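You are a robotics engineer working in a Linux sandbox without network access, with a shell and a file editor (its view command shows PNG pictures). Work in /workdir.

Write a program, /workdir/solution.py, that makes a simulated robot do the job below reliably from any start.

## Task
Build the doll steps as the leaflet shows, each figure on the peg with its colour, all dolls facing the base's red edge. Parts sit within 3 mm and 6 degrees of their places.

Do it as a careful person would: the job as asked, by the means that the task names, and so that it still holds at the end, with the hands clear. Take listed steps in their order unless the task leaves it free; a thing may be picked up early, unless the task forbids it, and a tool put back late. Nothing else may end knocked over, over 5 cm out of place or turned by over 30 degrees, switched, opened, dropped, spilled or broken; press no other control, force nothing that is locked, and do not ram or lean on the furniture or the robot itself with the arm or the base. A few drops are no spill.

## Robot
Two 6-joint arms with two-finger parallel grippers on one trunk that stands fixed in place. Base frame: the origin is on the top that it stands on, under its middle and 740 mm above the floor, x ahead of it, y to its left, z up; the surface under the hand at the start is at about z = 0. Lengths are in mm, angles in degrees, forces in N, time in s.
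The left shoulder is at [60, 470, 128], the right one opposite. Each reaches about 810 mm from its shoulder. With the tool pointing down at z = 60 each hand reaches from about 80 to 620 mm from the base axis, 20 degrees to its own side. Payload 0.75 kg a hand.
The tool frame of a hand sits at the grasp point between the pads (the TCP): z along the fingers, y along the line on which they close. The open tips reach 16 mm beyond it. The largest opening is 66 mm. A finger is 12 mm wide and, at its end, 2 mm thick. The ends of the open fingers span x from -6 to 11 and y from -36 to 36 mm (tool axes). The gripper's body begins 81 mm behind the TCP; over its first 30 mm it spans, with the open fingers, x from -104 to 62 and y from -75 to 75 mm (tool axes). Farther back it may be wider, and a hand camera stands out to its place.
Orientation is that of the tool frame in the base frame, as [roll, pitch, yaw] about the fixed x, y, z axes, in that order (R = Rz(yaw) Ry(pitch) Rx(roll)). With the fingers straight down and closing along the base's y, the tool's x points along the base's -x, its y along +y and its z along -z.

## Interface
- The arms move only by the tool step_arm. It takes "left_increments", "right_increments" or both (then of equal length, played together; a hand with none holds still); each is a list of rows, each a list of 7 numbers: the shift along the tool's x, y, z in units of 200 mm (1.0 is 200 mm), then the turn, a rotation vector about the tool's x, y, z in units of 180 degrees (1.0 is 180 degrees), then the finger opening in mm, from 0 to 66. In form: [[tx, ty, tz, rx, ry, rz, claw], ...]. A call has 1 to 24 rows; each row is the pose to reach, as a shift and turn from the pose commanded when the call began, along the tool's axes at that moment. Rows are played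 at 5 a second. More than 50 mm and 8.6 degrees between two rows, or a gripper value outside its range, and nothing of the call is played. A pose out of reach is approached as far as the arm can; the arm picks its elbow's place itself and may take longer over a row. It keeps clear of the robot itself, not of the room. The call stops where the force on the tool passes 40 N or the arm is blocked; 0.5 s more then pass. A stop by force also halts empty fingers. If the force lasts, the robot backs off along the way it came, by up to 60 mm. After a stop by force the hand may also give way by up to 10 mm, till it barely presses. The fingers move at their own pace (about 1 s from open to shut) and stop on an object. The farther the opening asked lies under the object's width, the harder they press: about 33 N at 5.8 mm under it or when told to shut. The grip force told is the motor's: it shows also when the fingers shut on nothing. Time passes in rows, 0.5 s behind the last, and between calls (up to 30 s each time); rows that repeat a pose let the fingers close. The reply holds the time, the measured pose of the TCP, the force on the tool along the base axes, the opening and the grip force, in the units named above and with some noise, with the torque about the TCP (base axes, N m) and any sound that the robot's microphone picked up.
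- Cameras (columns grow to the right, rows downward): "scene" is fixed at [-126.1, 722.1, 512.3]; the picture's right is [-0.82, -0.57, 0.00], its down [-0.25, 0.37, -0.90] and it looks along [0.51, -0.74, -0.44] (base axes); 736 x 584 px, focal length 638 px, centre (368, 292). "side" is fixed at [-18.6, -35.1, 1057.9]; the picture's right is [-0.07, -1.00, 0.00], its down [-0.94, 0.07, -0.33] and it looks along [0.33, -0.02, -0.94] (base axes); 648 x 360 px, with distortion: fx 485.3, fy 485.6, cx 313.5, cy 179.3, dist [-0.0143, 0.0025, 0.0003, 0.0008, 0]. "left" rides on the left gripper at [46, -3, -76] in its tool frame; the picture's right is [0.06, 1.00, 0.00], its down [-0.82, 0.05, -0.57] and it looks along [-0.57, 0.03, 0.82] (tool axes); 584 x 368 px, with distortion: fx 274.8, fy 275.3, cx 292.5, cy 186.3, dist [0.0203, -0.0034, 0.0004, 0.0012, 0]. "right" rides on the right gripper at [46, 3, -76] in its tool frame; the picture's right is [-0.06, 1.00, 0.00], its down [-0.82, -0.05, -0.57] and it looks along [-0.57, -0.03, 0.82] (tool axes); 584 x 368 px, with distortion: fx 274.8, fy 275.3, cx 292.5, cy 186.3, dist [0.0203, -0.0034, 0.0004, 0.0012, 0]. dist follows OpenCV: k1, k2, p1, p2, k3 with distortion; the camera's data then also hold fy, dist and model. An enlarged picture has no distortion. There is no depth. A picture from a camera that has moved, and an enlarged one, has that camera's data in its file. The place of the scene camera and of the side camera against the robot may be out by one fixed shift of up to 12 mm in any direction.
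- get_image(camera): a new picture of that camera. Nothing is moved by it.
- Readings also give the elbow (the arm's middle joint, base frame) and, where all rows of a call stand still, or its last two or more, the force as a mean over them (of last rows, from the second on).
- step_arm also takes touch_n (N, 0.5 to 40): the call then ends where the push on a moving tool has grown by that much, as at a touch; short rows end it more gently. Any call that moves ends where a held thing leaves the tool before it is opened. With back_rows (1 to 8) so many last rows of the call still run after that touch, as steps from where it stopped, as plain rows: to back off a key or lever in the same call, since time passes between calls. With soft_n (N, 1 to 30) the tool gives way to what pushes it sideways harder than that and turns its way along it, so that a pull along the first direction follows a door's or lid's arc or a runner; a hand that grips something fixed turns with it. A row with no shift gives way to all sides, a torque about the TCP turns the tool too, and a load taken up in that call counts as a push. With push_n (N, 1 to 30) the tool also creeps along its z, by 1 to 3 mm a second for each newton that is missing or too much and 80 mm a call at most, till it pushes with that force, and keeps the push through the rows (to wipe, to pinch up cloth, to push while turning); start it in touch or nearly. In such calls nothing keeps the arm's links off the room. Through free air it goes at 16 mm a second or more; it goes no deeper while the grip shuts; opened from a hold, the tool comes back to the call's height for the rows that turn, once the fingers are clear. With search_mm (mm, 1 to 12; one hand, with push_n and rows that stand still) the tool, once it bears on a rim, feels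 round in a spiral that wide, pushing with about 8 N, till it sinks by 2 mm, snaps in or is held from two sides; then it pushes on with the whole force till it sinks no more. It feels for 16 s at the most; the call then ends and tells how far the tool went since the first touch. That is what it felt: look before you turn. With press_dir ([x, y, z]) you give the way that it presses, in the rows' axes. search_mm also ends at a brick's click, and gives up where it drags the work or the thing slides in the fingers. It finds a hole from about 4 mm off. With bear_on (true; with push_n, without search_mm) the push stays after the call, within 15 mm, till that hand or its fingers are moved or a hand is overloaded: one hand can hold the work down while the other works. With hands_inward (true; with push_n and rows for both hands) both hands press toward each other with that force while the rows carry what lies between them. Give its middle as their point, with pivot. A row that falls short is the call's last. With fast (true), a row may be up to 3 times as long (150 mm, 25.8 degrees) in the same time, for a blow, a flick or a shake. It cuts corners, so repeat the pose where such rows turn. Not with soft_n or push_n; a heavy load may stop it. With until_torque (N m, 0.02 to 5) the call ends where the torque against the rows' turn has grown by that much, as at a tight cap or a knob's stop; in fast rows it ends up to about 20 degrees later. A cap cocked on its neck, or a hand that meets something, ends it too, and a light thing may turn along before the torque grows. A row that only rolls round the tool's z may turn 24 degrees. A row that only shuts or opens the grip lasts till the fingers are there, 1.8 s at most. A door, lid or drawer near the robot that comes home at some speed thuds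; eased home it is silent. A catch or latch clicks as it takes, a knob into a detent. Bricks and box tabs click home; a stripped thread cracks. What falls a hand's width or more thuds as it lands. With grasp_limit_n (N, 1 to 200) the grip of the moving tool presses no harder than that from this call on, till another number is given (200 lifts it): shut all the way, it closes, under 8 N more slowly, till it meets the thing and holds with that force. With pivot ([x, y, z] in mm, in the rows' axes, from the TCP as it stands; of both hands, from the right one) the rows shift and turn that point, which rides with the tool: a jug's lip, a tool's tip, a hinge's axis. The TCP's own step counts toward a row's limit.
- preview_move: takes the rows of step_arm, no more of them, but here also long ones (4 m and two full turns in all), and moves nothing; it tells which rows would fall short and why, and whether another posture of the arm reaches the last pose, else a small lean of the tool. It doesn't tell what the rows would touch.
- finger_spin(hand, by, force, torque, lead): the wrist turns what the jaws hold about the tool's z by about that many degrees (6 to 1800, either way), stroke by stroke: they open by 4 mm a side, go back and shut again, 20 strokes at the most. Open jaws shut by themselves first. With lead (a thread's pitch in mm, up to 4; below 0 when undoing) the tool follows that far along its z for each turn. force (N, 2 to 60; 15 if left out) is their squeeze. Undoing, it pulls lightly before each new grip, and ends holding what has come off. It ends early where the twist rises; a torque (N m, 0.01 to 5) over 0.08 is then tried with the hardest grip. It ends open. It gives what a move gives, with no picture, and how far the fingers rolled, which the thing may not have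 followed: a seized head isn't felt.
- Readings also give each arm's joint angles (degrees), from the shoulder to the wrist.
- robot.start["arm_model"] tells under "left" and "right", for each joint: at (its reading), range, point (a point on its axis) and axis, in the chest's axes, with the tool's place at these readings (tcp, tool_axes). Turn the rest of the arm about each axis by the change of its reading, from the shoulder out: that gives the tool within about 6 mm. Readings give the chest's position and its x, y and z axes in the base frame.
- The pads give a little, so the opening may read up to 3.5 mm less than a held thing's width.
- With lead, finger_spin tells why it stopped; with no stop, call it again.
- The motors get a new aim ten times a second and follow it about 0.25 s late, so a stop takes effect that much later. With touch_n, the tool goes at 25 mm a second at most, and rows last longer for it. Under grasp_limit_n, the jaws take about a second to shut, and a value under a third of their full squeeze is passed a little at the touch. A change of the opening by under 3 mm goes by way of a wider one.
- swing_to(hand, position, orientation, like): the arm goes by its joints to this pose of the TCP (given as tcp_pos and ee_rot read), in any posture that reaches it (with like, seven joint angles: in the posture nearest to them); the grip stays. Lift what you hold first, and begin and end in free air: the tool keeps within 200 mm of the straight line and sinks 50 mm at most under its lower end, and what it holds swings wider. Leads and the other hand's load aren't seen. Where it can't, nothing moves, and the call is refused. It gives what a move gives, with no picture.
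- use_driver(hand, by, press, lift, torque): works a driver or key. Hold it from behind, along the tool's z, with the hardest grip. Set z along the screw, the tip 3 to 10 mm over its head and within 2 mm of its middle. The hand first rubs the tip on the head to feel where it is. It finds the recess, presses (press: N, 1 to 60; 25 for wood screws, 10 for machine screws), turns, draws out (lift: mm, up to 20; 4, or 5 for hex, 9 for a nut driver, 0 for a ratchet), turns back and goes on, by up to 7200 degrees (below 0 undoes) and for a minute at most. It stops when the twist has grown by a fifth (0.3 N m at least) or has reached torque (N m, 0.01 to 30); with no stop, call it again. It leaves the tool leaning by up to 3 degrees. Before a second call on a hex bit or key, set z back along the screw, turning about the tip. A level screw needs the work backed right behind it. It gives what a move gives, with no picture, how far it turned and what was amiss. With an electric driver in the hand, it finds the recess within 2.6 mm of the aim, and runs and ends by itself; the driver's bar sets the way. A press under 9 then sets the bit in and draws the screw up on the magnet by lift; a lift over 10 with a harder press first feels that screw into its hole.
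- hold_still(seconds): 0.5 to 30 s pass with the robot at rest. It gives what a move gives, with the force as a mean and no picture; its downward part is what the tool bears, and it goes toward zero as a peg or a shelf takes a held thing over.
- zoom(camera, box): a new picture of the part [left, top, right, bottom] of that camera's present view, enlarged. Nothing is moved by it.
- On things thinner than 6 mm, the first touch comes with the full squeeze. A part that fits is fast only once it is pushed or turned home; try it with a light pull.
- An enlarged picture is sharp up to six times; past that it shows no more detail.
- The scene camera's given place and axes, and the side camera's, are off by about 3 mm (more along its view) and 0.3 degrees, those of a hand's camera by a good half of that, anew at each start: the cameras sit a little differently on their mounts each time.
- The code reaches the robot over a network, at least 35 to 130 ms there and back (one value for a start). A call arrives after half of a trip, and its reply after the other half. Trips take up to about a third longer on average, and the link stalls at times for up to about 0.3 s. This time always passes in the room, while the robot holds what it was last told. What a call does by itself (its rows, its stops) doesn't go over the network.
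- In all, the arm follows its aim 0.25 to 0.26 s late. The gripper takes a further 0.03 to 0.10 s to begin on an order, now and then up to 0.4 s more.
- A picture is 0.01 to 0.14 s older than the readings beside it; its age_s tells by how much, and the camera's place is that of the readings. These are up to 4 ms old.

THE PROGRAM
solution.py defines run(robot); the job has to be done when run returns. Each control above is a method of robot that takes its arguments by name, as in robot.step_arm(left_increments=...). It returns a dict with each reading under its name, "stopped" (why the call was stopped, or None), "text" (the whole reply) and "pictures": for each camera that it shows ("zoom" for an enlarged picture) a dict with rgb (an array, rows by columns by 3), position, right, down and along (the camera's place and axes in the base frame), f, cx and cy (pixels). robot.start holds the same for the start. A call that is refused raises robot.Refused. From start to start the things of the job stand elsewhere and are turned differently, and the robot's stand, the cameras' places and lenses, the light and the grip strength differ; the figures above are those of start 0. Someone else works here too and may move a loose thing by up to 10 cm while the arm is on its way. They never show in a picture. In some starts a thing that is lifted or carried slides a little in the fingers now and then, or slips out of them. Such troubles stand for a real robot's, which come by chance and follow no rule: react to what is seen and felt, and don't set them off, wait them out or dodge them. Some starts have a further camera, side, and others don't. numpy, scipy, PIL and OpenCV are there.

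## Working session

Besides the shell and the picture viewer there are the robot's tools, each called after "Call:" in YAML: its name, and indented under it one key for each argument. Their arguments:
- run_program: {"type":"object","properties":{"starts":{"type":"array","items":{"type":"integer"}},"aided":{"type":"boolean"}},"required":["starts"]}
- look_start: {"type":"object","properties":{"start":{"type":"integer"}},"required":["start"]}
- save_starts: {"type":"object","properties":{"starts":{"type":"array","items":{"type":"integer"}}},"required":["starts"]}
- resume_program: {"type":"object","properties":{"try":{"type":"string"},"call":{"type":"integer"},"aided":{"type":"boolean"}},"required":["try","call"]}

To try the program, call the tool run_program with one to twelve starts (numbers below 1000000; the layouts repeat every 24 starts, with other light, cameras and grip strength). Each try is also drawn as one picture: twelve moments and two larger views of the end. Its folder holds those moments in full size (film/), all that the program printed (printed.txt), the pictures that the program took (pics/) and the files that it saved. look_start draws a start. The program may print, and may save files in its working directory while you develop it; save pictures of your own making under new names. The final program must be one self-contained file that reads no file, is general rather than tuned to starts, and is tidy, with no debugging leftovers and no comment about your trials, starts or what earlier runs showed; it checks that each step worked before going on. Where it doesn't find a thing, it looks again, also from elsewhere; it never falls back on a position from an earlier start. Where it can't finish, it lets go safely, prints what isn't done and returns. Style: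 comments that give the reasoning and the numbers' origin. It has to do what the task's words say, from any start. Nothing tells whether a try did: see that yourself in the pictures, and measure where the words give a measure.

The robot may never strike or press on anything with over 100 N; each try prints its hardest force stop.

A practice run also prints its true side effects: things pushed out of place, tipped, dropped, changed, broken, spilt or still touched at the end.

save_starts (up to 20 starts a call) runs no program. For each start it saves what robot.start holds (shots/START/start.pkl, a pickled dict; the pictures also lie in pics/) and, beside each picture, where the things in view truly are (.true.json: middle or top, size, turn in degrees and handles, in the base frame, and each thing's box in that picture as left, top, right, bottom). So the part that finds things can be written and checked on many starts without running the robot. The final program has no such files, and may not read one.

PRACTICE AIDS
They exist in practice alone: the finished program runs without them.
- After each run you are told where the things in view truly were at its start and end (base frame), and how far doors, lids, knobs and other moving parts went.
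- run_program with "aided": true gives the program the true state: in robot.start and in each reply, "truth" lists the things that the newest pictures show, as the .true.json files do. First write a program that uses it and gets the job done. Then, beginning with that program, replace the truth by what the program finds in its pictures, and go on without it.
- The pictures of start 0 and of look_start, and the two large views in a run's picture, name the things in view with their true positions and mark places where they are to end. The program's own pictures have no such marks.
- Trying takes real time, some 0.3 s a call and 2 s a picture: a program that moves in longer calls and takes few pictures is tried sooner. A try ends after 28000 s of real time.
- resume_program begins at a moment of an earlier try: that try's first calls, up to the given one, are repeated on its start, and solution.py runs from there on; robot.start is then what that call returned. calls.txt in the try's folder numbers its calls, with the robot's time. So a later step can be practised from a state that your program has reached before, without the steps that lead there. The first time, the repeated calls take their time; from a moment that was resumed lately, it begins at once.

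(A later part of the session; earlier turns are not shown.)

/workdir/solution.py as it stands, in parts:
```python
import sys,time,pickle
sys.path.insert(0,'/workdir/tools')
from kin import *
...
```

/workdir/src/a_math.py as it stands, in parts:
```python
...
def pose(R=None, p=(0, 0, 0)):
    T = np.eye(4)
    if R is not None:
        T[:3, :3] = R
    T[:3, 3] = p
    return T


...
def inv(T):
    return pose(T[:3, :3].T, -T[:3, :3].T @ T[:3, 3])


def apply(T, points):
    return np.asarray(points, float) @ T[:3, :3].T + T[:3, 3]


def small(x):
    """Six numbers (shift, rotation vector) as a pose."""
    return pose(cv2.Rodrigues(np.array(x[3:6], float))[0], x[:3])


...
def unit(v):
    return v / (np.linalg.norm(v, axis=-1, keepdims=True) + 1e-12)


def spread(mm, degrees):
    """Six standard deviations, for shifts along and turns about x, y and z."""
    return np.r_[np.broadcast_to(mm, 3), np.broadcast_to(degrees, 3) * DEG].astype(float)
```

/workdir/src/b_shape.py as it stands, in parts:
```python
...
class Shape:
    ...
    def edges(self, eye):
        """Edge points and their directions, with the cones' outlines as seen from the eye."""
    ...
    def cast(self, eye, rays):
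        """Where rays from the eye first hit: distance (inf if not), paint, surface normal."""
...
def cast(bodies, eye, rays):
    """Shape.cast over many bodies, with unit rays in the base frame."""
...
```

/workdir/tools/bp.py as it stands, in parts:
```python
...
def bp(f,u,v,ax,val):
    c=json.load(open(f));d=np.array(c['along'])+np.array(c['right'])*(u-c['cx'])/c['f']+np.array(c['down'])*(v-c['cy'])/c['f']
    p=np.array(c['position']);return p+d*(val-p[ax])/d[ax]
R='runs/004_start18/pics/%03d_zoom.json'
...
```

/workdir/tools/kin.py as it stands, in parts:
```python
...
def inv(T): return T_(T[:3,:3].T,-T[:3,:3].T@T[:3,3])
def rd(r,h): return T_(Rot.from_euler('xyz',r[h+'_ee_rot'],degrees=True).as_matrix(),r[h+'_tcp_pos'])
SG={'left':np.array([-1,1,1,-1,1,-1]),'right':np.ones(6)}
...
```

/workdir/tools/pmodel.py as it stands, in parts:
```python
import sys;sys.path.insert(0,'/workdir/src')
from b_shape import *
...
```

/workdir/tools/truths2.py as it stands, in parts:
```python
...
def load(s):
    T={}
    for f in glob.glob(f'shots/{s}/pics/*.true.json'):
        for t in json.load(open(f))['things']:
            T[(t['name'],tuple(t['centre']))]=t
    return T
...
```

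View /workdir/view/a.png

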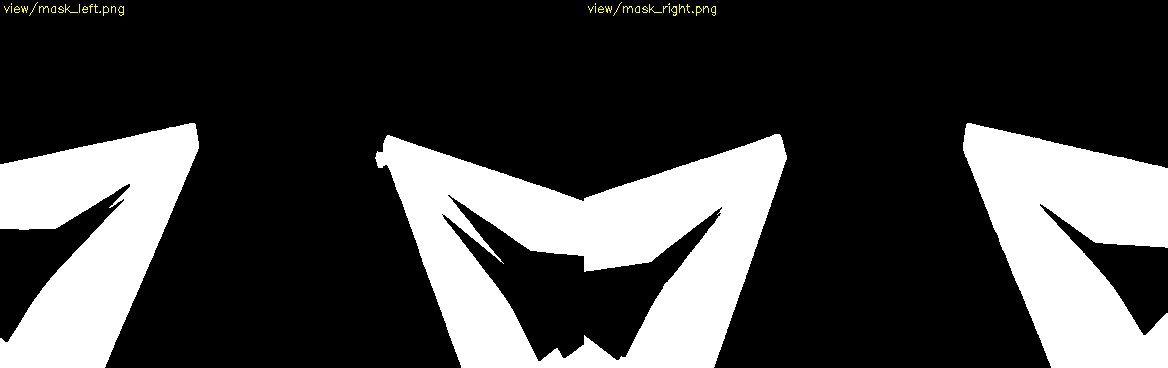

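```bash
cd /workdir/src; cat > d_sight.py <<'E'
from b_shape import *


class View:
    """One picture. mount is the camera's pose in the frame of the tool that carries it."""

    def __init__(self, picture, mount, hidden=None):
        self.rgb = np.asarray(picture["rgb"], np.float32)
        self.f, self.c = picture["f"], np.array([picture["cx"], picture["cy"]]) - 0.5
        self.size = np.array(self.rgb.shape[1::-1])
        self.mount = mount
        self.free = np.ones(self.rgb.shape[:2], bool) if hidden is None else ~hidden

    def project(self, X):
        """Points in the camera's frame to pixels."""
        return self.f * X[..., :2] / np.maximum(X[..., 2:], 1e-6) + self.c

    def rays(self, pixels):
        xy = (pixels - self.c) / self.f
        return unit(np.concatenate([xy, np.ones_like(xy[..., :1])], -1))

    def usable(self, pixels):
        at = np.rint(np.clip(pixels, 0, self.size - 1)).astype(int)
        return np.all((pixels > 1) & (pixels < self.size - 2), -1) & self.free[at[..., 1], at[..., 0]]

    def sample(self, pixels):
        return cv2.remap(self.rgb, pixels.astype(np.float32), None, cv2.INTER_LINEAR,
                         borderMode=cv2.BORDER_REPLICATE)


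def likeness(rgb, paint):
    return np.ones(rgb.shape[:-1])


def visible_edges(view, camera, body, scene, spacing):
    """The body's edge points that should show in the view, about spacing pixels apart.

    Gives the points (body frame), their pixels, the edge's normal in the picture, and the
    paints behind and ahead along that normal.
    """
    to_camera = inv(camera) @ body.T
    points, along = body.shape.edges(inv(to_camera)[:3, 3])
    X = apply(to_camera, points)
    pixels = view.project(X)
    run = view.project(X + 0.1 * along @ to_camera[:3, :3].T) - pixels
    # The golden ratio thins the points evenly, however long an edge looks.
    keep = (np.arange(len(X)) * 0.618034 % 1 < np.linalg.norm(run, axis=1) * 10 / spacing)
    keep &= (X[:, 2] > 15) & view.usable(pixels)
    points, pixels, depth = points[keep], pixels[keep], np.linalg.norm(X[keep], axis=1)
    normal = unit(run[keep][:, ::-1] * [1, -1])
    # Four rays across the edge: it has to be in front, part two different surfaces, and
    # have no other edge within two pixels that would blur into it.
    across = pixels + np.array([-2.0, -0.3, 0.3, 2.0])[:, None, None] * normal
    t, paint, face = cast(scene, camera[:3, 3], view.rays(across.reshape(-1, 2)) @ camera[:3, :3].T)
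    t, paint, face = np.minimum(t, 1e4).reshape(4, -1), paint.reshape(4, -1), face.reshape(4, -1, 3)

    def alike(a, b, step):
        smooth = (np.sum(face[a] * face[b], 1) > 0.75) & (abs(t[a] - t[b]) < step * depth / view.f)
        return (paint[a] == paint[b]) & (smooth | (paint[a] == NOTHING))

    good = abs(np.minimum(t[1], t[2]) - depth) < 0.5 + 4 * depth / view.f
    good &= ~alike(1, 2, 8) & alike(0, 1, 20) & alike(2, 3, 20)
    return points[good], pixels[good], normal[good], paint[1, good], paint[2, good]


def edge_peaks(view, pixels, normal, behind, ahead, reach):
    """For each edge point, the weight of a real edge at each half pixel along its normal."""
    offsets = np.arange(-2 * reach - 4, 2 * reach + 5) / 2
    line = pixels[:, None] + offsets[:, None] * normal[:, None]
    sideways = (normal[:, ::-1] * [1, -1])[:, None]
    # The mean of five parallel lines quiets the grain of the felt and of the camera.
    rgb = sum(view.sample(line + k * sideways) for k in (-2.4, -1.2, 0, 1.2, 2.4)) / 5
    change = np.linalg.norm(rgb[:, 4:] - rgb[:, :-4], axis=2)
    top = (change[:, 1:-1] > change[:, :-2]) & (change[:, 1:-1] >= change[:, 2:])
    i, j = np.nonzero(top & view.usable(line[:, 3:-3]))
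    j = j + 1
    low, mid, high = change[i, j - 1], change[i, j], change[i, j + 1]
    where = j + 0.5 * (low - high) / (low - 2 * mid + high)
    first, second = rgb[i, np.maximum(j - 2, 0)], rgb[i, np.minimum(j + 6, len(offsets) - 1)]
    contrast = mid / (np.linalg.norm(first + second, axis=1) / 2 + 40)
    weight = contrast ** 2 / (contrast ** 2 + 0.12 ** 2)
    weight *= likeness(first, behind[i]) * likeness(second, ahead[i])
    table = np.zeros((2,) + change.shape)
    table[0, i, j], table[1, i, j] = weight, weight * (where / 2 - reach)
    return table


def best_match(table, J, start, sigma, tries, rng):
    """The change of the unknowns (in units of their spread) that lays the edges on the peaks.

    J gives each edge point's shift in pixels per unit. From several random guesses, each
    point is drawn to the peaks near it, with "near" narrowing from round to round.
    """
    count, width = table.shape[1:]
    rows, reach = np.arange(count), (width - 1) / 4
    x = np.vstack([np.zeros(len(start)), rng.normal(size=(tries - 1, len(start))) - start])
    outer = (J[:, :, None] * J[:, None, :]).reshape(count, -1)
    for blur in sigma:
        mass, moment = gaussian_filter1d(table, 2 * blur, axis=2, mode="constant") * (5 * blur)
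        # Neighbouring points share their errors (light, blur), so each counts for less.
        trust = 1 / (4 * blur * blur)
        for _ in range(3):
            moved = x @ J.T
            at = np.clip(np.rint(2 * (moved + reach)).astype(int), 0, width - 1)
            near = mass[rows, at] * (abs(moved) < reach + 1)
            weight = trust * near / (near + 0.15)
            target = moment[rows, at] / (mass[rows, at] + 1e-9)
            H = (weight @ outer).reshape(-1, len(start), len(start)) + np.eye(len(start))
            x = np.linalg.solve(H, ((weight * target) @ J - start)[..., None])[..., 0]
        score = np.log1p(near / 0.15).sum(1) - np.sum((x + start) ** 2, 1)
        order = np.argsort(-score)[:max(6, len(x) // 2)]
        x, H, near = x[order], H[order], near[order]
    return x[0], H[0], near[0]


class Fit:
    """The result of fit(): tool is the tool's true pose; for each body's name, T is its pose,
    seen the number of its edge points that should show and support the share of them found."""


def fit(views, tool, tool_spread, free, fixed=(), others=(), held=(), wide=True):
    """Moves the tool and the free bodies, given as (body, spread), until their edges match.

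    Fixed bodies help to place the tool; others only hide things. Free bodies that are also
    in held ride with the tool. Spreads are standard deviations in each thing's own frame.
    """
    rng = np.random.default_rng(0)
    scale = np.concatenate([tool_spread] + [s for _, s in free])
    active = np.flatnonzero(scale > 0)
    state = np.zeros(len(scale))

    def arrange():
        change = (state * scale).reshape(-1, 6)
        now = tool @ small(change[0])
        return now, [b.at((now @ inv(tool) @ b.T if b in held else b.T) @ small(c))
                     for (b, _), c in zip(free, change[1:])]

    for stage in range(0 if wide else 1, 4):
        now, moving = arrange()
        tracked = moving + list(fixed)
        scene = tracked + list(others)
        found, rows, owner = [], [], []
        for view in views:
            camera = now @ view.mount
            for k, body in enumerate(tracked):
                if not in_sight(view, camera, body):
                    continue
                points, pixels, normal, *paints = visible_edges(view, camera, body, scene, 6 if stage else 9)
                if not len(points):
                    continue
                X = apply(inv(camera) @ body.T, points)
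                pull = np.c_[normal, -np.sum(normal * X[:, :2], 1) / X[:, 2]] * view.f / X[:, 2:]
                J = np.zeros((len(X), len(scale)))
                if k >= len(free) or free[k][0] not in held:
                    g = pull @ view.mount[:3, :3].T
                    J[:, :6] = -np.c_[g, np.cross(apply(view.mount, X), g)]
                if k < len(free):
                    g = pull @ (inv(camera) @ body.T)[:3, :3]
                    J[:, 6 * k + 6:6 * k + 12] = np.c_[g, np.cross(points, g)]
                found.append((view, pixels, normal, *paints))
                rows.append((J * scale)[:, active])
                owner += [k] * len(X)
        near, H = np.zeros(0), np.eye(len(active))
        if not found:
            owner = []
            break
        J = np.vstack(rows)
        doubt = np.percentile(np.linalg.norm(J, axis=1), 80)
        reach = int(np.clip(2.5 * doubt, 5, 70)) if stage == 0 else (int(np.clip(doubt, 5, 9)), 4, 3)[stage - 1]
        table = np.concatenate([edge_peaks(*f, reach) for f in found], 1)
        blurs = [b for b in (12, 7, 4, 2.4, 1.4, 0.8) if b <= max(reach / 3, 0.8)]
        step, H, near = best_match(table, J, state[active], blurs, (64, 1, 1, 1)[stage], rng)
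        state[active] += step
    result = Fit()
    result.tool, moving = arrange()
    result.T = {b.name: b.T for b in moving}
    owner = np.array(owner, int)
    result.seen = {b.name: int(np.sum(owner == k)) for k, b in enumerate(tracked)}
    result.support = {b.name: np.sum(near[owner == k] > 0.15) / max(result.seen[b.name], 1)
                      for k, b in enumerate(tracked)}
    result.score = np.log1p(near / 0.15).sum() - state @ state
    result.covariance = np.zeros((len(scale), len(scale)))
    result.covariance[np.ix_(active, active)] = np.linalg.inv(H) * np.outer(scale[active], scale[active])
    return result


def in_sight(view, camera, body):
    X = apply(inv(camera) @ body.T, body.shape.centre)
    margin = body.shape.radius * 1.6
    return np.all((X[:2] > -view.c / view.f * X[2] - margin)
                  & (X[:2] < (view.size - view.c) / view.f * X[2] + margin))
E
cd /workdir; cat > tools/util.py <<'E'
import sys,pickle;sys.path[:0]=['/workdir/src','/workdir/tools']
from d_sight import *
np.set_printoptions(precision=2,suppress=True,linewidth=220)
def rd(r,h): return pose(Rotation.from_euler('xyz',r[h+'_ee_rot'],degrees=True).as_matrix(),r[h+'_tcp_pos'])
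def campose(p):
    R=np.array([p['right'],p['down'],p['along']]).T;u,_,v=np.linalg.svd(R);return pose(u@v,p['position'])
def undist(p):
    if 'dist' not in p: return p
    K=np.array([[p['f'],0,p['cx']-.5],[0,p['fy'],p['cy']-.5],[0,0,1]]);K2=K.copy();K2[1,1]=p['f']
    q=dict(p);q['rgb']=cv2.undistort(p['rgb'],K,np.array(p['dist']),None,K2);return q
def overlay(view,tool,bodies,sc=2,spacing=3,others=()):
    I=cv2.resize(np.clip(view.rgb,0,255).astype('uint8')[...,::-1],None,fx=sc,fy=sc,interpolation=cv2.INTER_CUBIC)
    cam=tool@view.mount
    for b in bodies:
        if not in_sight(view,cam,b): continue
        px=visible_edges(view,cam,b,list(bodies)+list(others),spacing)[1]
        for u in px: cv2.circle(I,tuple(np.rint(((u+.5)*sc-.5)*4).astype(int)),2*sc//2,(255,255,0),-1,cv2.LINE_AA,2)
    return I
def sheet(ims,cols,out='/workdir/view/a.png',labels=None):
    h=max(i.shape[0] for i in ims);w=max(i.shape[1] for i in ims);M=np.zeros(((len(ims)+cols-1)//cols*h,cols*w,3),'uint8')
    for k,i in enumerate(ims):
        i=i.copy()
        if labels is not None: cv2.putText(i,str(labels[k]),(3,13),0,0.45,(0,255,255),1)
        M[k//cols*h:k//cols*h+i.shape[0],k%cols*w:k%cols*w+i.shape[1]]=i
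    cv2.imwrite(out,M)
E
cat > tools/t1.py <<'E'
from util import *
import pmodel,time
L=pickle.load(open('runs/006_start14/log.pkl','rb'))
for h,i in(('right',0),('left',14)):
    _,T,r,ps=L[i];M=inv(rd(r,h))@campose(ps[0]);print(h,M.round(4).tolist())
    v=View(undist(ps[0]),M)
    pts={'right':[(0,198),(195,133),(202,157),(131,367),(383,122),(379,148),(467,367),(583,168)],'left':[(0,163),(194,122),(199,148),(105,367),(387,134),(383,157),(461,367),(583,200)]}[h]
    for k,u in enumerate(pts):
        d=M[:3,:3]@v.rays(np.array(u,float));y=-33 if k<4 else 33
        print((M[:3,3]+d*(y-M[1,3])/d[1]).round(1),end=' ')
    print()
E
python3 tools/t1.py
```

```text
right [[-0.0589, -0.8166, -0.5742, 46.2662], [0.9983, -0.0494, -0.0321, 3.8696], [-0.0022, -0.5751, 0.8181, -75.5547], [0.0, 0.0, 0.0, 1.0]]
[ 27.8 -33.  -48.8] [  7.3 -33.   15.8] [ -2.6 -33.   16. ] [-14.9 -33.  -50.6] [ 8.3 33.  13.8] [-1.9 33.  14.3] [-12.4  33.  -53.2] [ 29.7  33.  -51.4] 
left [[0.0606, -0.8176, -0.5725, 46.1526], [0.9982, 0.0489, 0.0357, -2.995], [-0.0012, -0.5737, 0.8191, -76.1123], [0.0, 0.0, 0.0, 1.0]]
[ 29.6 -33.  -50.8] [  9.6 -33.   10.1] [ -0.5 -33.   11.2] [-10.4 -33.  -54.4] [ 7.6 33.  13.7] [-0.4 33.  11.5] [-10.6  33.  -52.9] [ 28.1  33.  -50.2] 
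```

```bash
cd /workdir; cat >> tools/util.py <<'E'
def fmask(v,w,grow=1.5):
    m=np.zeros(v.rgb.shape[:2],'uint8')
    for s in(-1,1):
        P=np.array([[x,s*y,z] for x,y,z in [(9+grow,w/2-grow,16+grow),(-3,w/2-grow,16+grow),(-14,w/2-grow,-55),(31+grow,w/2-grow,-50),(9+grow,w/2+3,16+grow),(20,w/2+25,-50),(-14,w/2+25,-55)]])
        u=v.project(apply(inv(v.mount),P));cv2.fillConvexPoly(m,cv2.convexHull(np.rint(u).astype('int32')),1)
    v.free=m==0;return v
E
cat > tools/t2.py <<'E'
from util import *
import pmodel,time
S=pmodel.scene(pmodel.D);out=[];ims=[]
for run in('006_start14','006_start15'):
  L=pickle.load(open(f'runs/{run}/log.pkl','rb'))
  for i,(h,T,r,ps) in enumerate(L):
    R=rd(r,h);M=inv(R)@campose(ps[0]);vs=[fmask(View(undist(p),M),66) for p in ps]
    t=time.time();f=fit(vs[:1],R,spread(6,3),[],S);f2=fit(vs[:1],f.tool,spread(2,.7),[],S);f2=fit(vs,f2.tool,spread(1,.3),[],S,wide=False)
    e=six(inv(R)@f2.tool);n=sum(f2.seen.values())
    print(run[-2:],i,h[0],np.array(r[h+'_joint angles'])[[0,1,3,4,5,6]].round().astype(int),'e',e[:3].round(1),(e[3:]/DEG).round(1),n,'%.2f'%(sum(f2.seen[k]*f2.support[k] for k in f2.seen)/n),'%.1fs'%(time.time()-t))
    out.append((run,i,f2.tool))
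    if run[-2:]=='14' and i in(0,2,6,9,14,17,20,24): ims.append(overlay(vs[0],f2.tool,S,1.5.__int__()+0))
pickle.dump(out,open('view/poses.pkl','wb'));sheet(ims,3)
E
python3 tools/t2.py
```

```text
14 0 r [ 52  18  64   0 100  -7] e [  6.  -31.   10.9] [-7.4 13.8  2.2] 691 0.21 0.3s
14 1 r [ 60  25  74   0  81 -30] e [26.4 -8.1 21.7] [-6.3  6.3 -1.8] 962 0.26 0.3s
14 2 r [63 15 93  0 74 63] e [ -3.7 -16.3  10.2] [16.3  5.2  4.6] 983 0.11 0.2s
14 3 r [67 28 73  0 79 67] e [-11.5 -28.2  11.1] [10.4  8.5  1.7] 790 0.06 0.2s
14 4 r [56 14 81  0 86 56] e [ 15.  -13.6  -7.8] [11.1  7.2  4.1] 879 0.13 0.2s
14 5 r [37 18 72  0 91 37] e [ 10.9 -10.7   2.3] [10.7  7.3  3.5] 1093 0.15 0.2s
14 6 r [ 11   5 102  31  71 -89] e [ 25.6 -29.7   9.5] [-16.4   3.7   5.3] 1072 0.26 0.4s
14 7 r [ 28  10  86   0  85 -62] e [ 23.9 -32.   13.1] [-16.9   8.2  -6.9] 879 0.22 0.3s
14 8 r [ 50  40  37 -14 118 135] e [ -7.5 -12.8  -8.2] [  4.8 -12.6  -0.4] 848 0.15 0.2s
14 9 r [ 62  -7 120 -31  58  77] e [ 10.  -13.8 -22.2] [11.  10.9  1.9] 608 0.18 0.2s
14 10 r [ 33 -25 137  19  59 -65] e [ 38.   20.1 -11.4] [-4.9  3.   0.1] 619 0.32 0.3s
14 11 r [ 62 -26 140  20  42 -40] e [26.9 10.8 15. ] [-6.5  1.5 -5.8] 400 0.35 0.2s
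14 12 r [ 35 -11  89   0 103  35] e [ 2.9 -8.5  4.6] [8.9 9.8 7.9] 316 0.08 0.1s
14 13 r [ 51 -24 100   0 104 -39] e [30.6  8.3  2.9] [-5.6  7.2 -3. ] 412 0.25 0.2s
14 14 l [ 43 -18 106   0  94  43] e [  8.2 -16.1 -40.6] [2.8 4.9 3.1] 801 0.19 0.3s
14 15 l [ 52 -21 131   0  71  52] e [ 1.3  8.9 -7.6] [7.6 9.3 8.1] 2057 0.21 0.4s
14 16 l [ 38  -9 120   0  70  38] e [-5.8 14.7  5.6] [9.9 7.6 7. ] 2033 0.13 0.4s
14 17 l [ 52 -16 137 -47  44  82] e [  3.4   4.5 -35.1] [10.2  6.7  6.9] 2021 0.24 0.4s
14 18 l [ 22 -16 135 -18  36  34] e [ 5.1  2.9 -1.1] [ 3.  -3.6  5.5] 1840 0.56 0.3s
14 19 l [ 51   4 113 -31  48  68] e [ -3.6 -16.7 -25.6] [ 3.4 11.1  6.7] 1774 0.16 0.4s
14 20 l [  4 -15 129  11  67 -90] e [-0.9 14.7  5.9] [13.3 -8.1  6.8] 1877 0.19 0.5s
14 21 l [ 47   5 107   8  63 -47] e [-0.3 -1.  -8.8] [ 5.1 -7.8  9.3] 1235 0.20 0.4s
14 22 l [ 53  14  94   6  65 -39] e [-3.9 -7.3 -2.9] [ 5.6 -9.2  6.3] 986 0.15 0.3s
14 23 l [63 14 94  0 73 63] e [-12.1 -40.1 -10.4] [-4.6 16.1  5.8] 1213 0.14 0.4s
14 24 l [59 15 67  0 99 19] e [  7.7   9.4 -17.3] [9.7 0.5 7.4] 1210 0.15 0.4s
15 0 r [ 52  18  63   0 100  -8] e [  7.9 -20.8  11.8] [-5.4 11.5 -0.3] 699 0.20 0.4s
15 1 r [ 60  25  74   0  82 -30] e [20.  -6.5 14.6] [-7.5  5.1 -3.9] 923 0.21 0.3s
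15 2 r [63 15 93  0 73 62] e [-3.1 -9.  10.3] [14.4  5.8  1.9] 922 0.10 0.3s
15 3 r [67 28 74  0 79 67] e [-12.6 -39.7  31.1] [ 3.7  1.6 -2.6] 953 0.26 0.3s
15 4 r [55 14 81  0 86 56] e [ 9.2 -9.8 -5.6] [8.4 6.7 3.8] 827 0.13 0.2s
15 5 r [37 18 72  0 91 37] e [ 8.5 -8.5  1.5] [9.8 6.7 2.2] 1093 0.21 0.3s
15 6 r [ 11   5 102  31  71 -88] e [ 29.8 -33.5  10.4] [-14.8   4.1   2.9] 1052 0.24 0.5s
15 7 r [ 28  10  86   0  85 -62] e [ 16.7 -30.4  11. ] [-14.4   7.7  -8.7] 909 0.17 0.3s
15 8 r [ 50  41  37 -14 118 135] e [-6.2 -3.  -7.2] [  5.5 -10.4  -2.4] 873 0.14 0.2s
15 9 r [ 62  -7 120 -31  58  77] e [  6.2  -4.1 -19. ] [10.9  7.7  1.9] 850 0.14 0.3s
15 10 r [ 33 -25 136  19  59 -65] e [ 43.3  27.7 -10.2] [-3.8  2.  -3. ] 648 0.25 0.4s
15 11 r [ 62 -26 140  21  42 -41] e [ 36.1  18.  -10.4] [-1.9  2.4 -7.7] 465 0.32 0.3s
15 12 r [ 35 -11  89   0 102  35] e [ 11.9 -12.7 -15.3] [10.4  7.4  4.8] 313 0.16 0.2s
15 13 r [ 51 -24 100   0 104 -39] e [ 30.   23.2 -13.5] [-4.5  8.  -1.1] 425 0.31 0.3s
15 14 l [ 43 -18 106   0  94  43] e [ 15.2  -0.1 -43. ] [2.3 3.6 0.3] 800 0.18 0.3s
15 15 l [ 52 -21 131   0  71  52] e [-1.  15.2 -4.7] [4.8 7.9 4.3] 2175 0.12 0.4s
15 16 l [ 38  -9 120   0  70  38] e [-15.   24.1  -3.2] [9.8 9.2 5.1] 1993 0.12 0.4s
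15 17 l [ 52 -16 137 -47  44  82] e [-11.6  -0.4 -28.6] [5.6 5.1 4.5] 2005 0.14 0.4s
15 18 l [ 23 -16 135 -19  36  36] e [-1.   3.8  2.6] [ 1.5 -3.   4.3] 1656 0.51 0.6s
15 19 l [ 51   4 113 -31  49  68] e [ -5.9 -13.4 -38.4] [ 1.7 12.9  5.8] 1799 0.09 0.4s
15 20 l [  4 -15 129  10  67 -90] e [-0.4 -2.4  4.1] [12.5 -5.9  4.8] 1916 0.15 0.5s
15 21 l [ 47   5 107   8  62 -46] e [2.  2.5 0.9] [ 3.3 -0.7  3.8] 1247 0.15 0.4s
15 22 l [ 53  14  94   7  65 -40] e [ 3.2 -5.5 -4.8] [ 4.6 -3.7  4.7] 1275 0.13 0.3s
15 23 l [63 15 93  0 73 62] e [ -0.8 -36.8 -15.5] [-5.7  9.9  1.6] 1563 0.14 0.4s
15 24 l [60 15 67  0 99 20] e [ -8.3   5.1 -19.8] [1.3 3.7 3.3] 1326 0.14 0.4s
```

View /workdir/view/a.png

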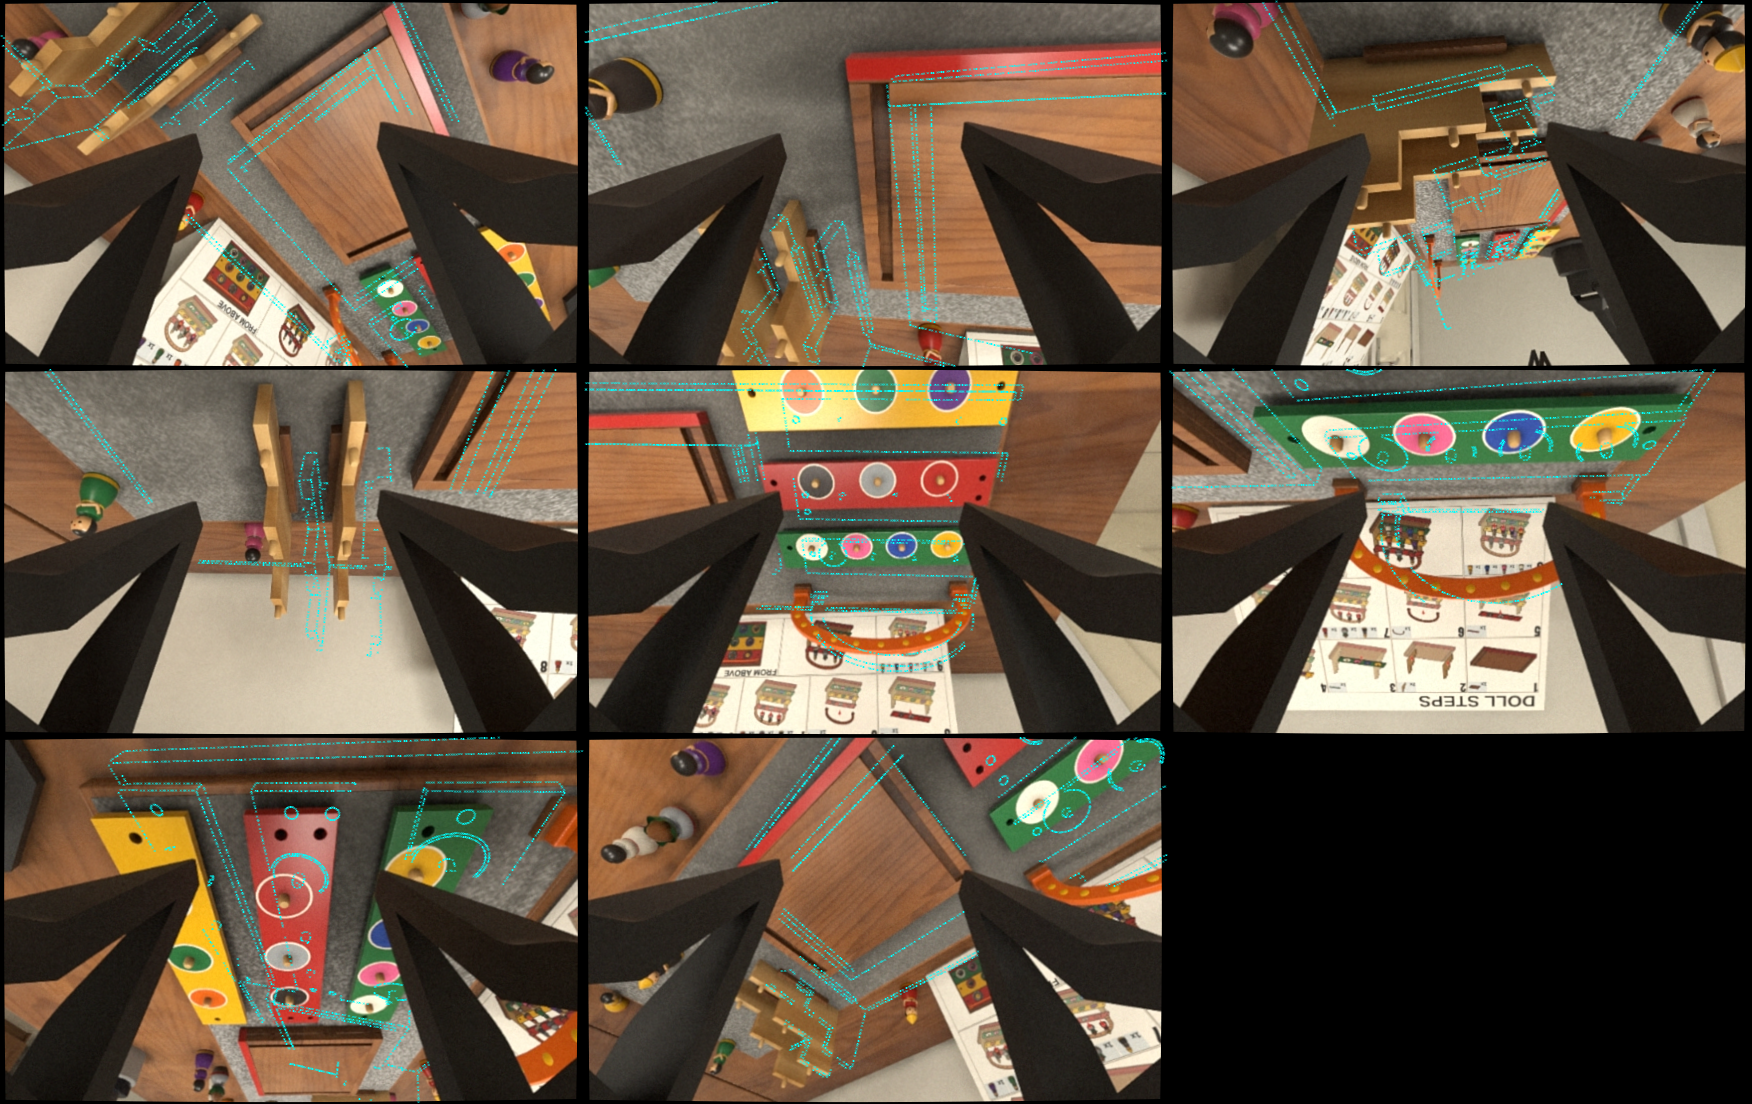

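```bash
cd /workdir; sed -i 's|weight \* (where / 2 - reach)|weight * (where / 2 - reach - 1)|' src/d_sight.py; cat > tools/t3.py <<'E'
from util import *
import pmodel,time
S=pmodel.scene(pmodel.D);ims=[]
for run in('006_start14','006_start15'):
  L=pickle.load(open(f'runs/{run}/log.pkl','rb'))
  for i in (0,2,6,9,14,20):
    h,T,r,ps=L[i]
    R=rd(r,h);M=inv(R)@campose(ps[0]);vs=[fmask(View(undist(p),M),66) for p in ps]
    ims.append(overlay(vs[0],R,S,1))
sheet(ims[:6]+ims[6:12:2],3)
E
python3 tools/t3.py
```

```text
(no output)
```

View /workdir/view/a.png

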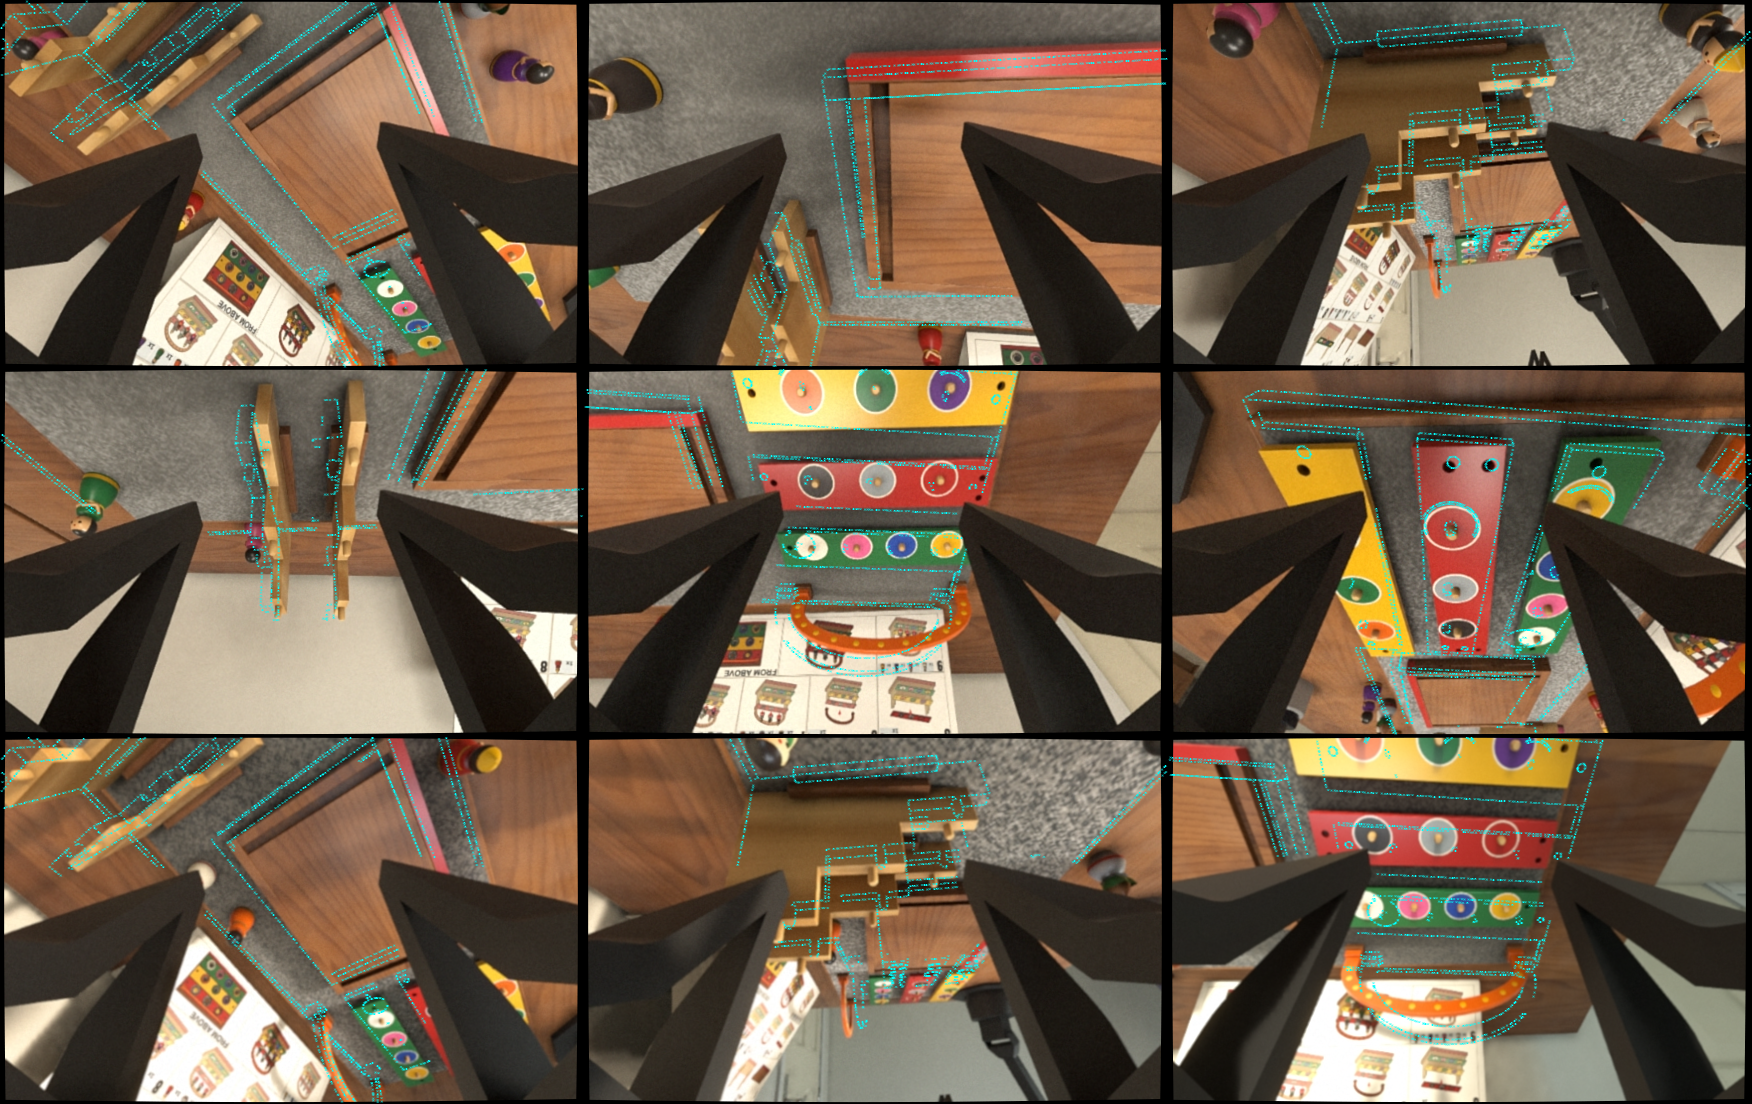

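```bash
cd /workdir; python3 - <<'E'
import re
s=open('src/d_sight.py').read()
s=s.replace('''def likeness(rgb, paint):
    return np.ones(rgb.shape[:-1])
''','''def chroma(rgb):
    """Colour without brightness: red against green, and yellow against blue."""
    r, g, b = rgb[..., 0], rgb[..., 1], rgb[..., 2]
    return np.stack([r - g, (r + g - 2 * b) / 1.732], -1) / (np.maximum(np.maximum(r, g), b) + 20)[..., None]


COLOURS = np.zeros((16, 3)) + 128
COLOURS[[WOOD, PALE, RED, GREEN, YELLOW, ORANGE, PINK, BLUE, PURPLE, SKIN]] = [
    (170, 115, 80), (200, 155, 90), (190, 38, 42), (40, 125, 65), (225, 180, 40), (205, 88, 24),
    (225, 105, 165), (45, 80, 185), (100, 45, 150), (220, 175, 135)]
TINT = chroma(COLOURS)


def likeness(rgb, paint):
    """From 0 to 1, whether a colour can be that paint. Gloss pales a paint but keeps its hue."""
    seen, tint = chroma(rgb), TINT[paint]
    strength = np.clip(np.sum(seen * tint, -1) / (np.sum(tint * tint, -1) + 1e-9), 0.6, 1.2)
    miss = np.sum((seen - strength[..., None] * tint) ** 2, -1)
    return np.where((paint == NOTHING) | (paint == HOLE), 0.8, 0.1 + 0.9 * np.exp(-miss / (2 * 0.13 ** 2)))
''')
s=s.replace("across = pixels + np.array([-2.0, -0.3, 0.3, 2.0])","across = pixels + np.array([-1.4, -0.3, 0.3, 1.4])")
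s=s.replace('''    table = np.zeros((2,) + change.shape)
''','''    # Where a line crosses many edges, finding one of them says little.
    weight /= np.maximum(np.bincount(i, weight, len(pixels)) / (1 + reach / 15), 1)[i]
    table = np.zeros((2,) + change.shape)
''')
s=s.replace("weight = contrast ** 2 / (contrast ** 2 + 0.12 ** 2)","weight = contrast ** 3 / (contrast ** 3 + 0.15 ** 3)")
open('src/d_sight.py','w').write(s)
E
sed -i 's/print(run\[-2:\],i,h\[0\]/print(run[-2:],i,h[0]/' tools/t2.py; python3 tools/t2.py
```

```text
14 0 r [ 52  18  64   0 100  -7] e [  3.9 -11.   -0.6] [0.8 4.  0.4] 883 0.65 0.4s
14 1 r [ 60  25  74   0  81 -30] e [10.7 -5.7  0.3] [ 0.4  4.  -0.2] 829 0.75 0.3s
14 2 r [63 15 93  0 74 63] e [-7.8 -8.5 -2.8] [ 3.5  0.6 -0.5] 979 0.79 0.3s
14 3 r [67 28 73  0 79 67] e [-7.6 -5.8 -3.5] [ 4.   0.2 -0.3] 967 0.74 0.3s
14 4 r [56 14 81  0 86 56] e [-5.3 -5.9  2.7] [ 4.6 -0.2  0. ] 664 0.68 0.2s
14 5 r [37 18 72  0 91 37] e [-4.  -5.2  1. ] [3.8 2.1 0.3] 1089 0.53 0.3s
14 6 r [ 11   5 102  31  71 -89] e [5.6 2.8 2.6] [-3.3  2.1 -0.4] 1491 0.59 0.5s
14 7 r [ 28  10  86   0  85 -62] e [ 7.  -2.6  2.1] [-2.7  3.5  0. ] 1150 0.59 0.4s
14 8 r [ 50  40  37 -14 118 135] e [-5.1  6.9  2. ] [ 1.7 -4.   2. ] 1169 0.53 0.3s
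14 9 r [ 62  -7 120 -31  58  77] e [-7.8 -7.   4.8] [ 3.1 -1.2 -1. ] 1174 0.69 0.3s
14 10 r [ 33 -25 137  19  59 -65] e [12.4  0.1 -6.2] [-2.5  3.5 -0.8] 752 0.56 0.3s
14 11 r [ 62 -26 140  20  42 -40] e [ 3.1  2.4 -4.7] [-0.8  4.7 -1.3] 736 0.52 0.3s
14 12 r [ 35 -11  89   0 103  35] e [-3.7 -7.2  2.2] [3.2 1.5 0.6] 379 0.82 0.2s
14 13 r [ 51 -24 100   0 104 -39] e [10.7 -5.8 -2.1] [-0.8  4.   0.7] 607 0.70 0.3s
14 14 l [ 43 -18 106   0  94  43] e [ 1.2 -0.7 -0.1] [ 0.7 -0.8  4.5] 1118 0.53 0.4s
14 15 l [ 52 -21 131   0  71  52] e [ 1.9 -1.2  0.3] [ 0.9 -0.9  4.7] 2456 0.56 0.4s
14 16 l [ 38  -9 120   0  70  38] e [ 1.3  0.  -0.1] [ 0.8 -0.7  4.8] 2091 0.71 0.4s
14 17 l [ 52 -16 137 -47  44  82] e [ 2.  -2.3 -2.6] [1.5 0.3 4.7] 2054 0.75 0.4s
14 18 l [ 22 -16 135 -18  36  34] e [ 0.3 -0.  -0.8] [ 1.  -0.3  4.9] 1899 0.61 0.3s
14 19 l [ 51   4 113 -31  48  68] e [ 1.6 -1.7 -2. ] [1.4 0.2 4.6] 1670 0.53 0.4s
14 20 l [  4 -15 129  11  67 -90] e [1.7 1.3 0.1] [-1.   0.4  4.8] 2066 0.60 0.5s
14 21 l [ 47   5 107   8  63 -47] e [-1.   1.2 -0.5] [-0.6 -0.7  4.8] 1322 0.70 0.4s
14 22 l [ 53  14  94   6  65 -39] e [-1.2  3.2 -1.5] [ 0.3 -0.7  4.9] 1324 0.68 0.4s
14 23 l [63 14 94  0 73 63] e [ 2.6 -0.9 -2.1] [ 1.7 -0.2  4.8] 1213 0.61 0.4s
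14 24 l [59 15 67  0 99 19] e [-3.3  2.2 -4.4] [1.4 0.  4.7] 1321 0.71 0.4s
15 0 r [ 52  18  63   0 100  -8] e [-0.2 -7.3  0.6] [ 2.1  2.2 -1.5] 871 0.58 0.4s
15 1 r [ 60  25  74   0  82 -30] e [ 4.  -5.2  0.6] [ 2.   2.9 -2.4] 806 0.73 0.3s
15 2 r [63 15 93  0 73 62] e [-5.2 -2.6 -3.5] [ 1.8 -0.7 -3. ] 964 0.61 0.3s
15 3 r [67 28 74  0 79 67] e [-3.5 -0.9  0.4] [ 2.8 -2.1 -2.6] 930 0.53 0.3s
15 4 r [55 14 81  0 86 56] e [-4.  -1.2  1.2] [ 3.1 -1.7 -2.3] 632 0.61 0.2s
15 5 r [37 18 72  0 91 37] e [-3.5 -0.9  1.1] [ 3.6  0.1 -1.7] 1078 0.47 0.3s
15 6 r [ 11   5 102  31  71 -88] e [6.  2.4 3.9] [-1.7  3.  -2.7] 1481 0.49 0.5s
15 7 r [ 28  10  86   0  85 -62] e [ 3.8 -3.1  1.3] [-0.6  3.5 -2.1] 1166 0.50 0.4s
15 8 r [ 50  41  37 -14 118 135] e [1.6 6.1 2. ] [ 0.3 -3.9  0.5] 1112 0.47 0.3s
15 9 r [ 62  -7 120 -31  58  77] e [-6.2  1.4  0.7] [ 1.6 -2.2 -3.7] 1266 0.55 0.3s
15 10 r [ 33 -25 136  19  59 -65] e [ 6.6  0.2 -0.3] [-0.4  3.2 -3.3] 779 0.57 0.3s
15 11 r [ 62 -26 140  21  42 -41] e [ 7.1  1.7 -7.6] [ 0.4  3.3 -4.1] 739 0.51 0.3s
15 12 r [ 35 -11  89   0 102  35] e [-3.8 -3.8  2. ] [ 3.1 -0.6 -1.4] 391 0.66 0.2s
15 13 r [ 51 -24 100   0 104 -39] e [ 4.7 -6.8 -3.3] [ 1.   3.2 -1.1] 698 0.56 0.3s
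15 14 l [ 43 -18 106   0  94  43] e [-9.5  3.7  2.4] [-4.  -1.1 -0.1] 1096 0.48 0.4s
15 15 l [ 52 -21 131   0  71  52] e [-10.7   6.5   2.9] [-3.5 -1.6  1.3] 2683 0.50 0.5s
15 16 l [ 38  -9 120   0  70  38] e [-8.   5.3  2.1] [-3.6 -0.5  1.4] 2150 0.60 0.4s
15 17 l [ 52 -16 137 -47  44  82] e [-11.3  -1.6   3. ] [-1.2 -1.3  2.9] 2177 0.61 0.4s
15 18 l [ 23 -16 135 -19  36  36] e [-6.4  0.   3.8] [-1.5  0.9  3.3] 1637 0.49 0.3s
15 19 l [ 51   4 113 -31  49  68] e [-8.6  0.3  2.4] [-1.8 -1.1  2.6] 1445 0.44 0.3s
15 20 l [  4 -15 129  10  67 -90] e [ 0.8 -1.9  2.2] [1.8 3.5 1.5] 1960 0.55 0.4s
15 21 l [ 47   5 107   8  62 -46] e [3.  2.6 3.9] [-0.7  3.9  1.7] 1542 0.62 0.4s
15 22 l [ 53  14  94   7  65 -40] e [2.4 6.1 3.5] [-0.4  4.1  1.8] 1235 0.66 0.3s
15 23 l [63 15 93  0 73 62] e [-9.4  4.3  3.7] [-3.1 -2.1  1.2] 1389 0.61 0.3s
15 24 l [60 15 67  0 99 20] e [-8.8  7.   1.2] [-3.3  1.6 -0.2] 1512 0.64 0.4s
```

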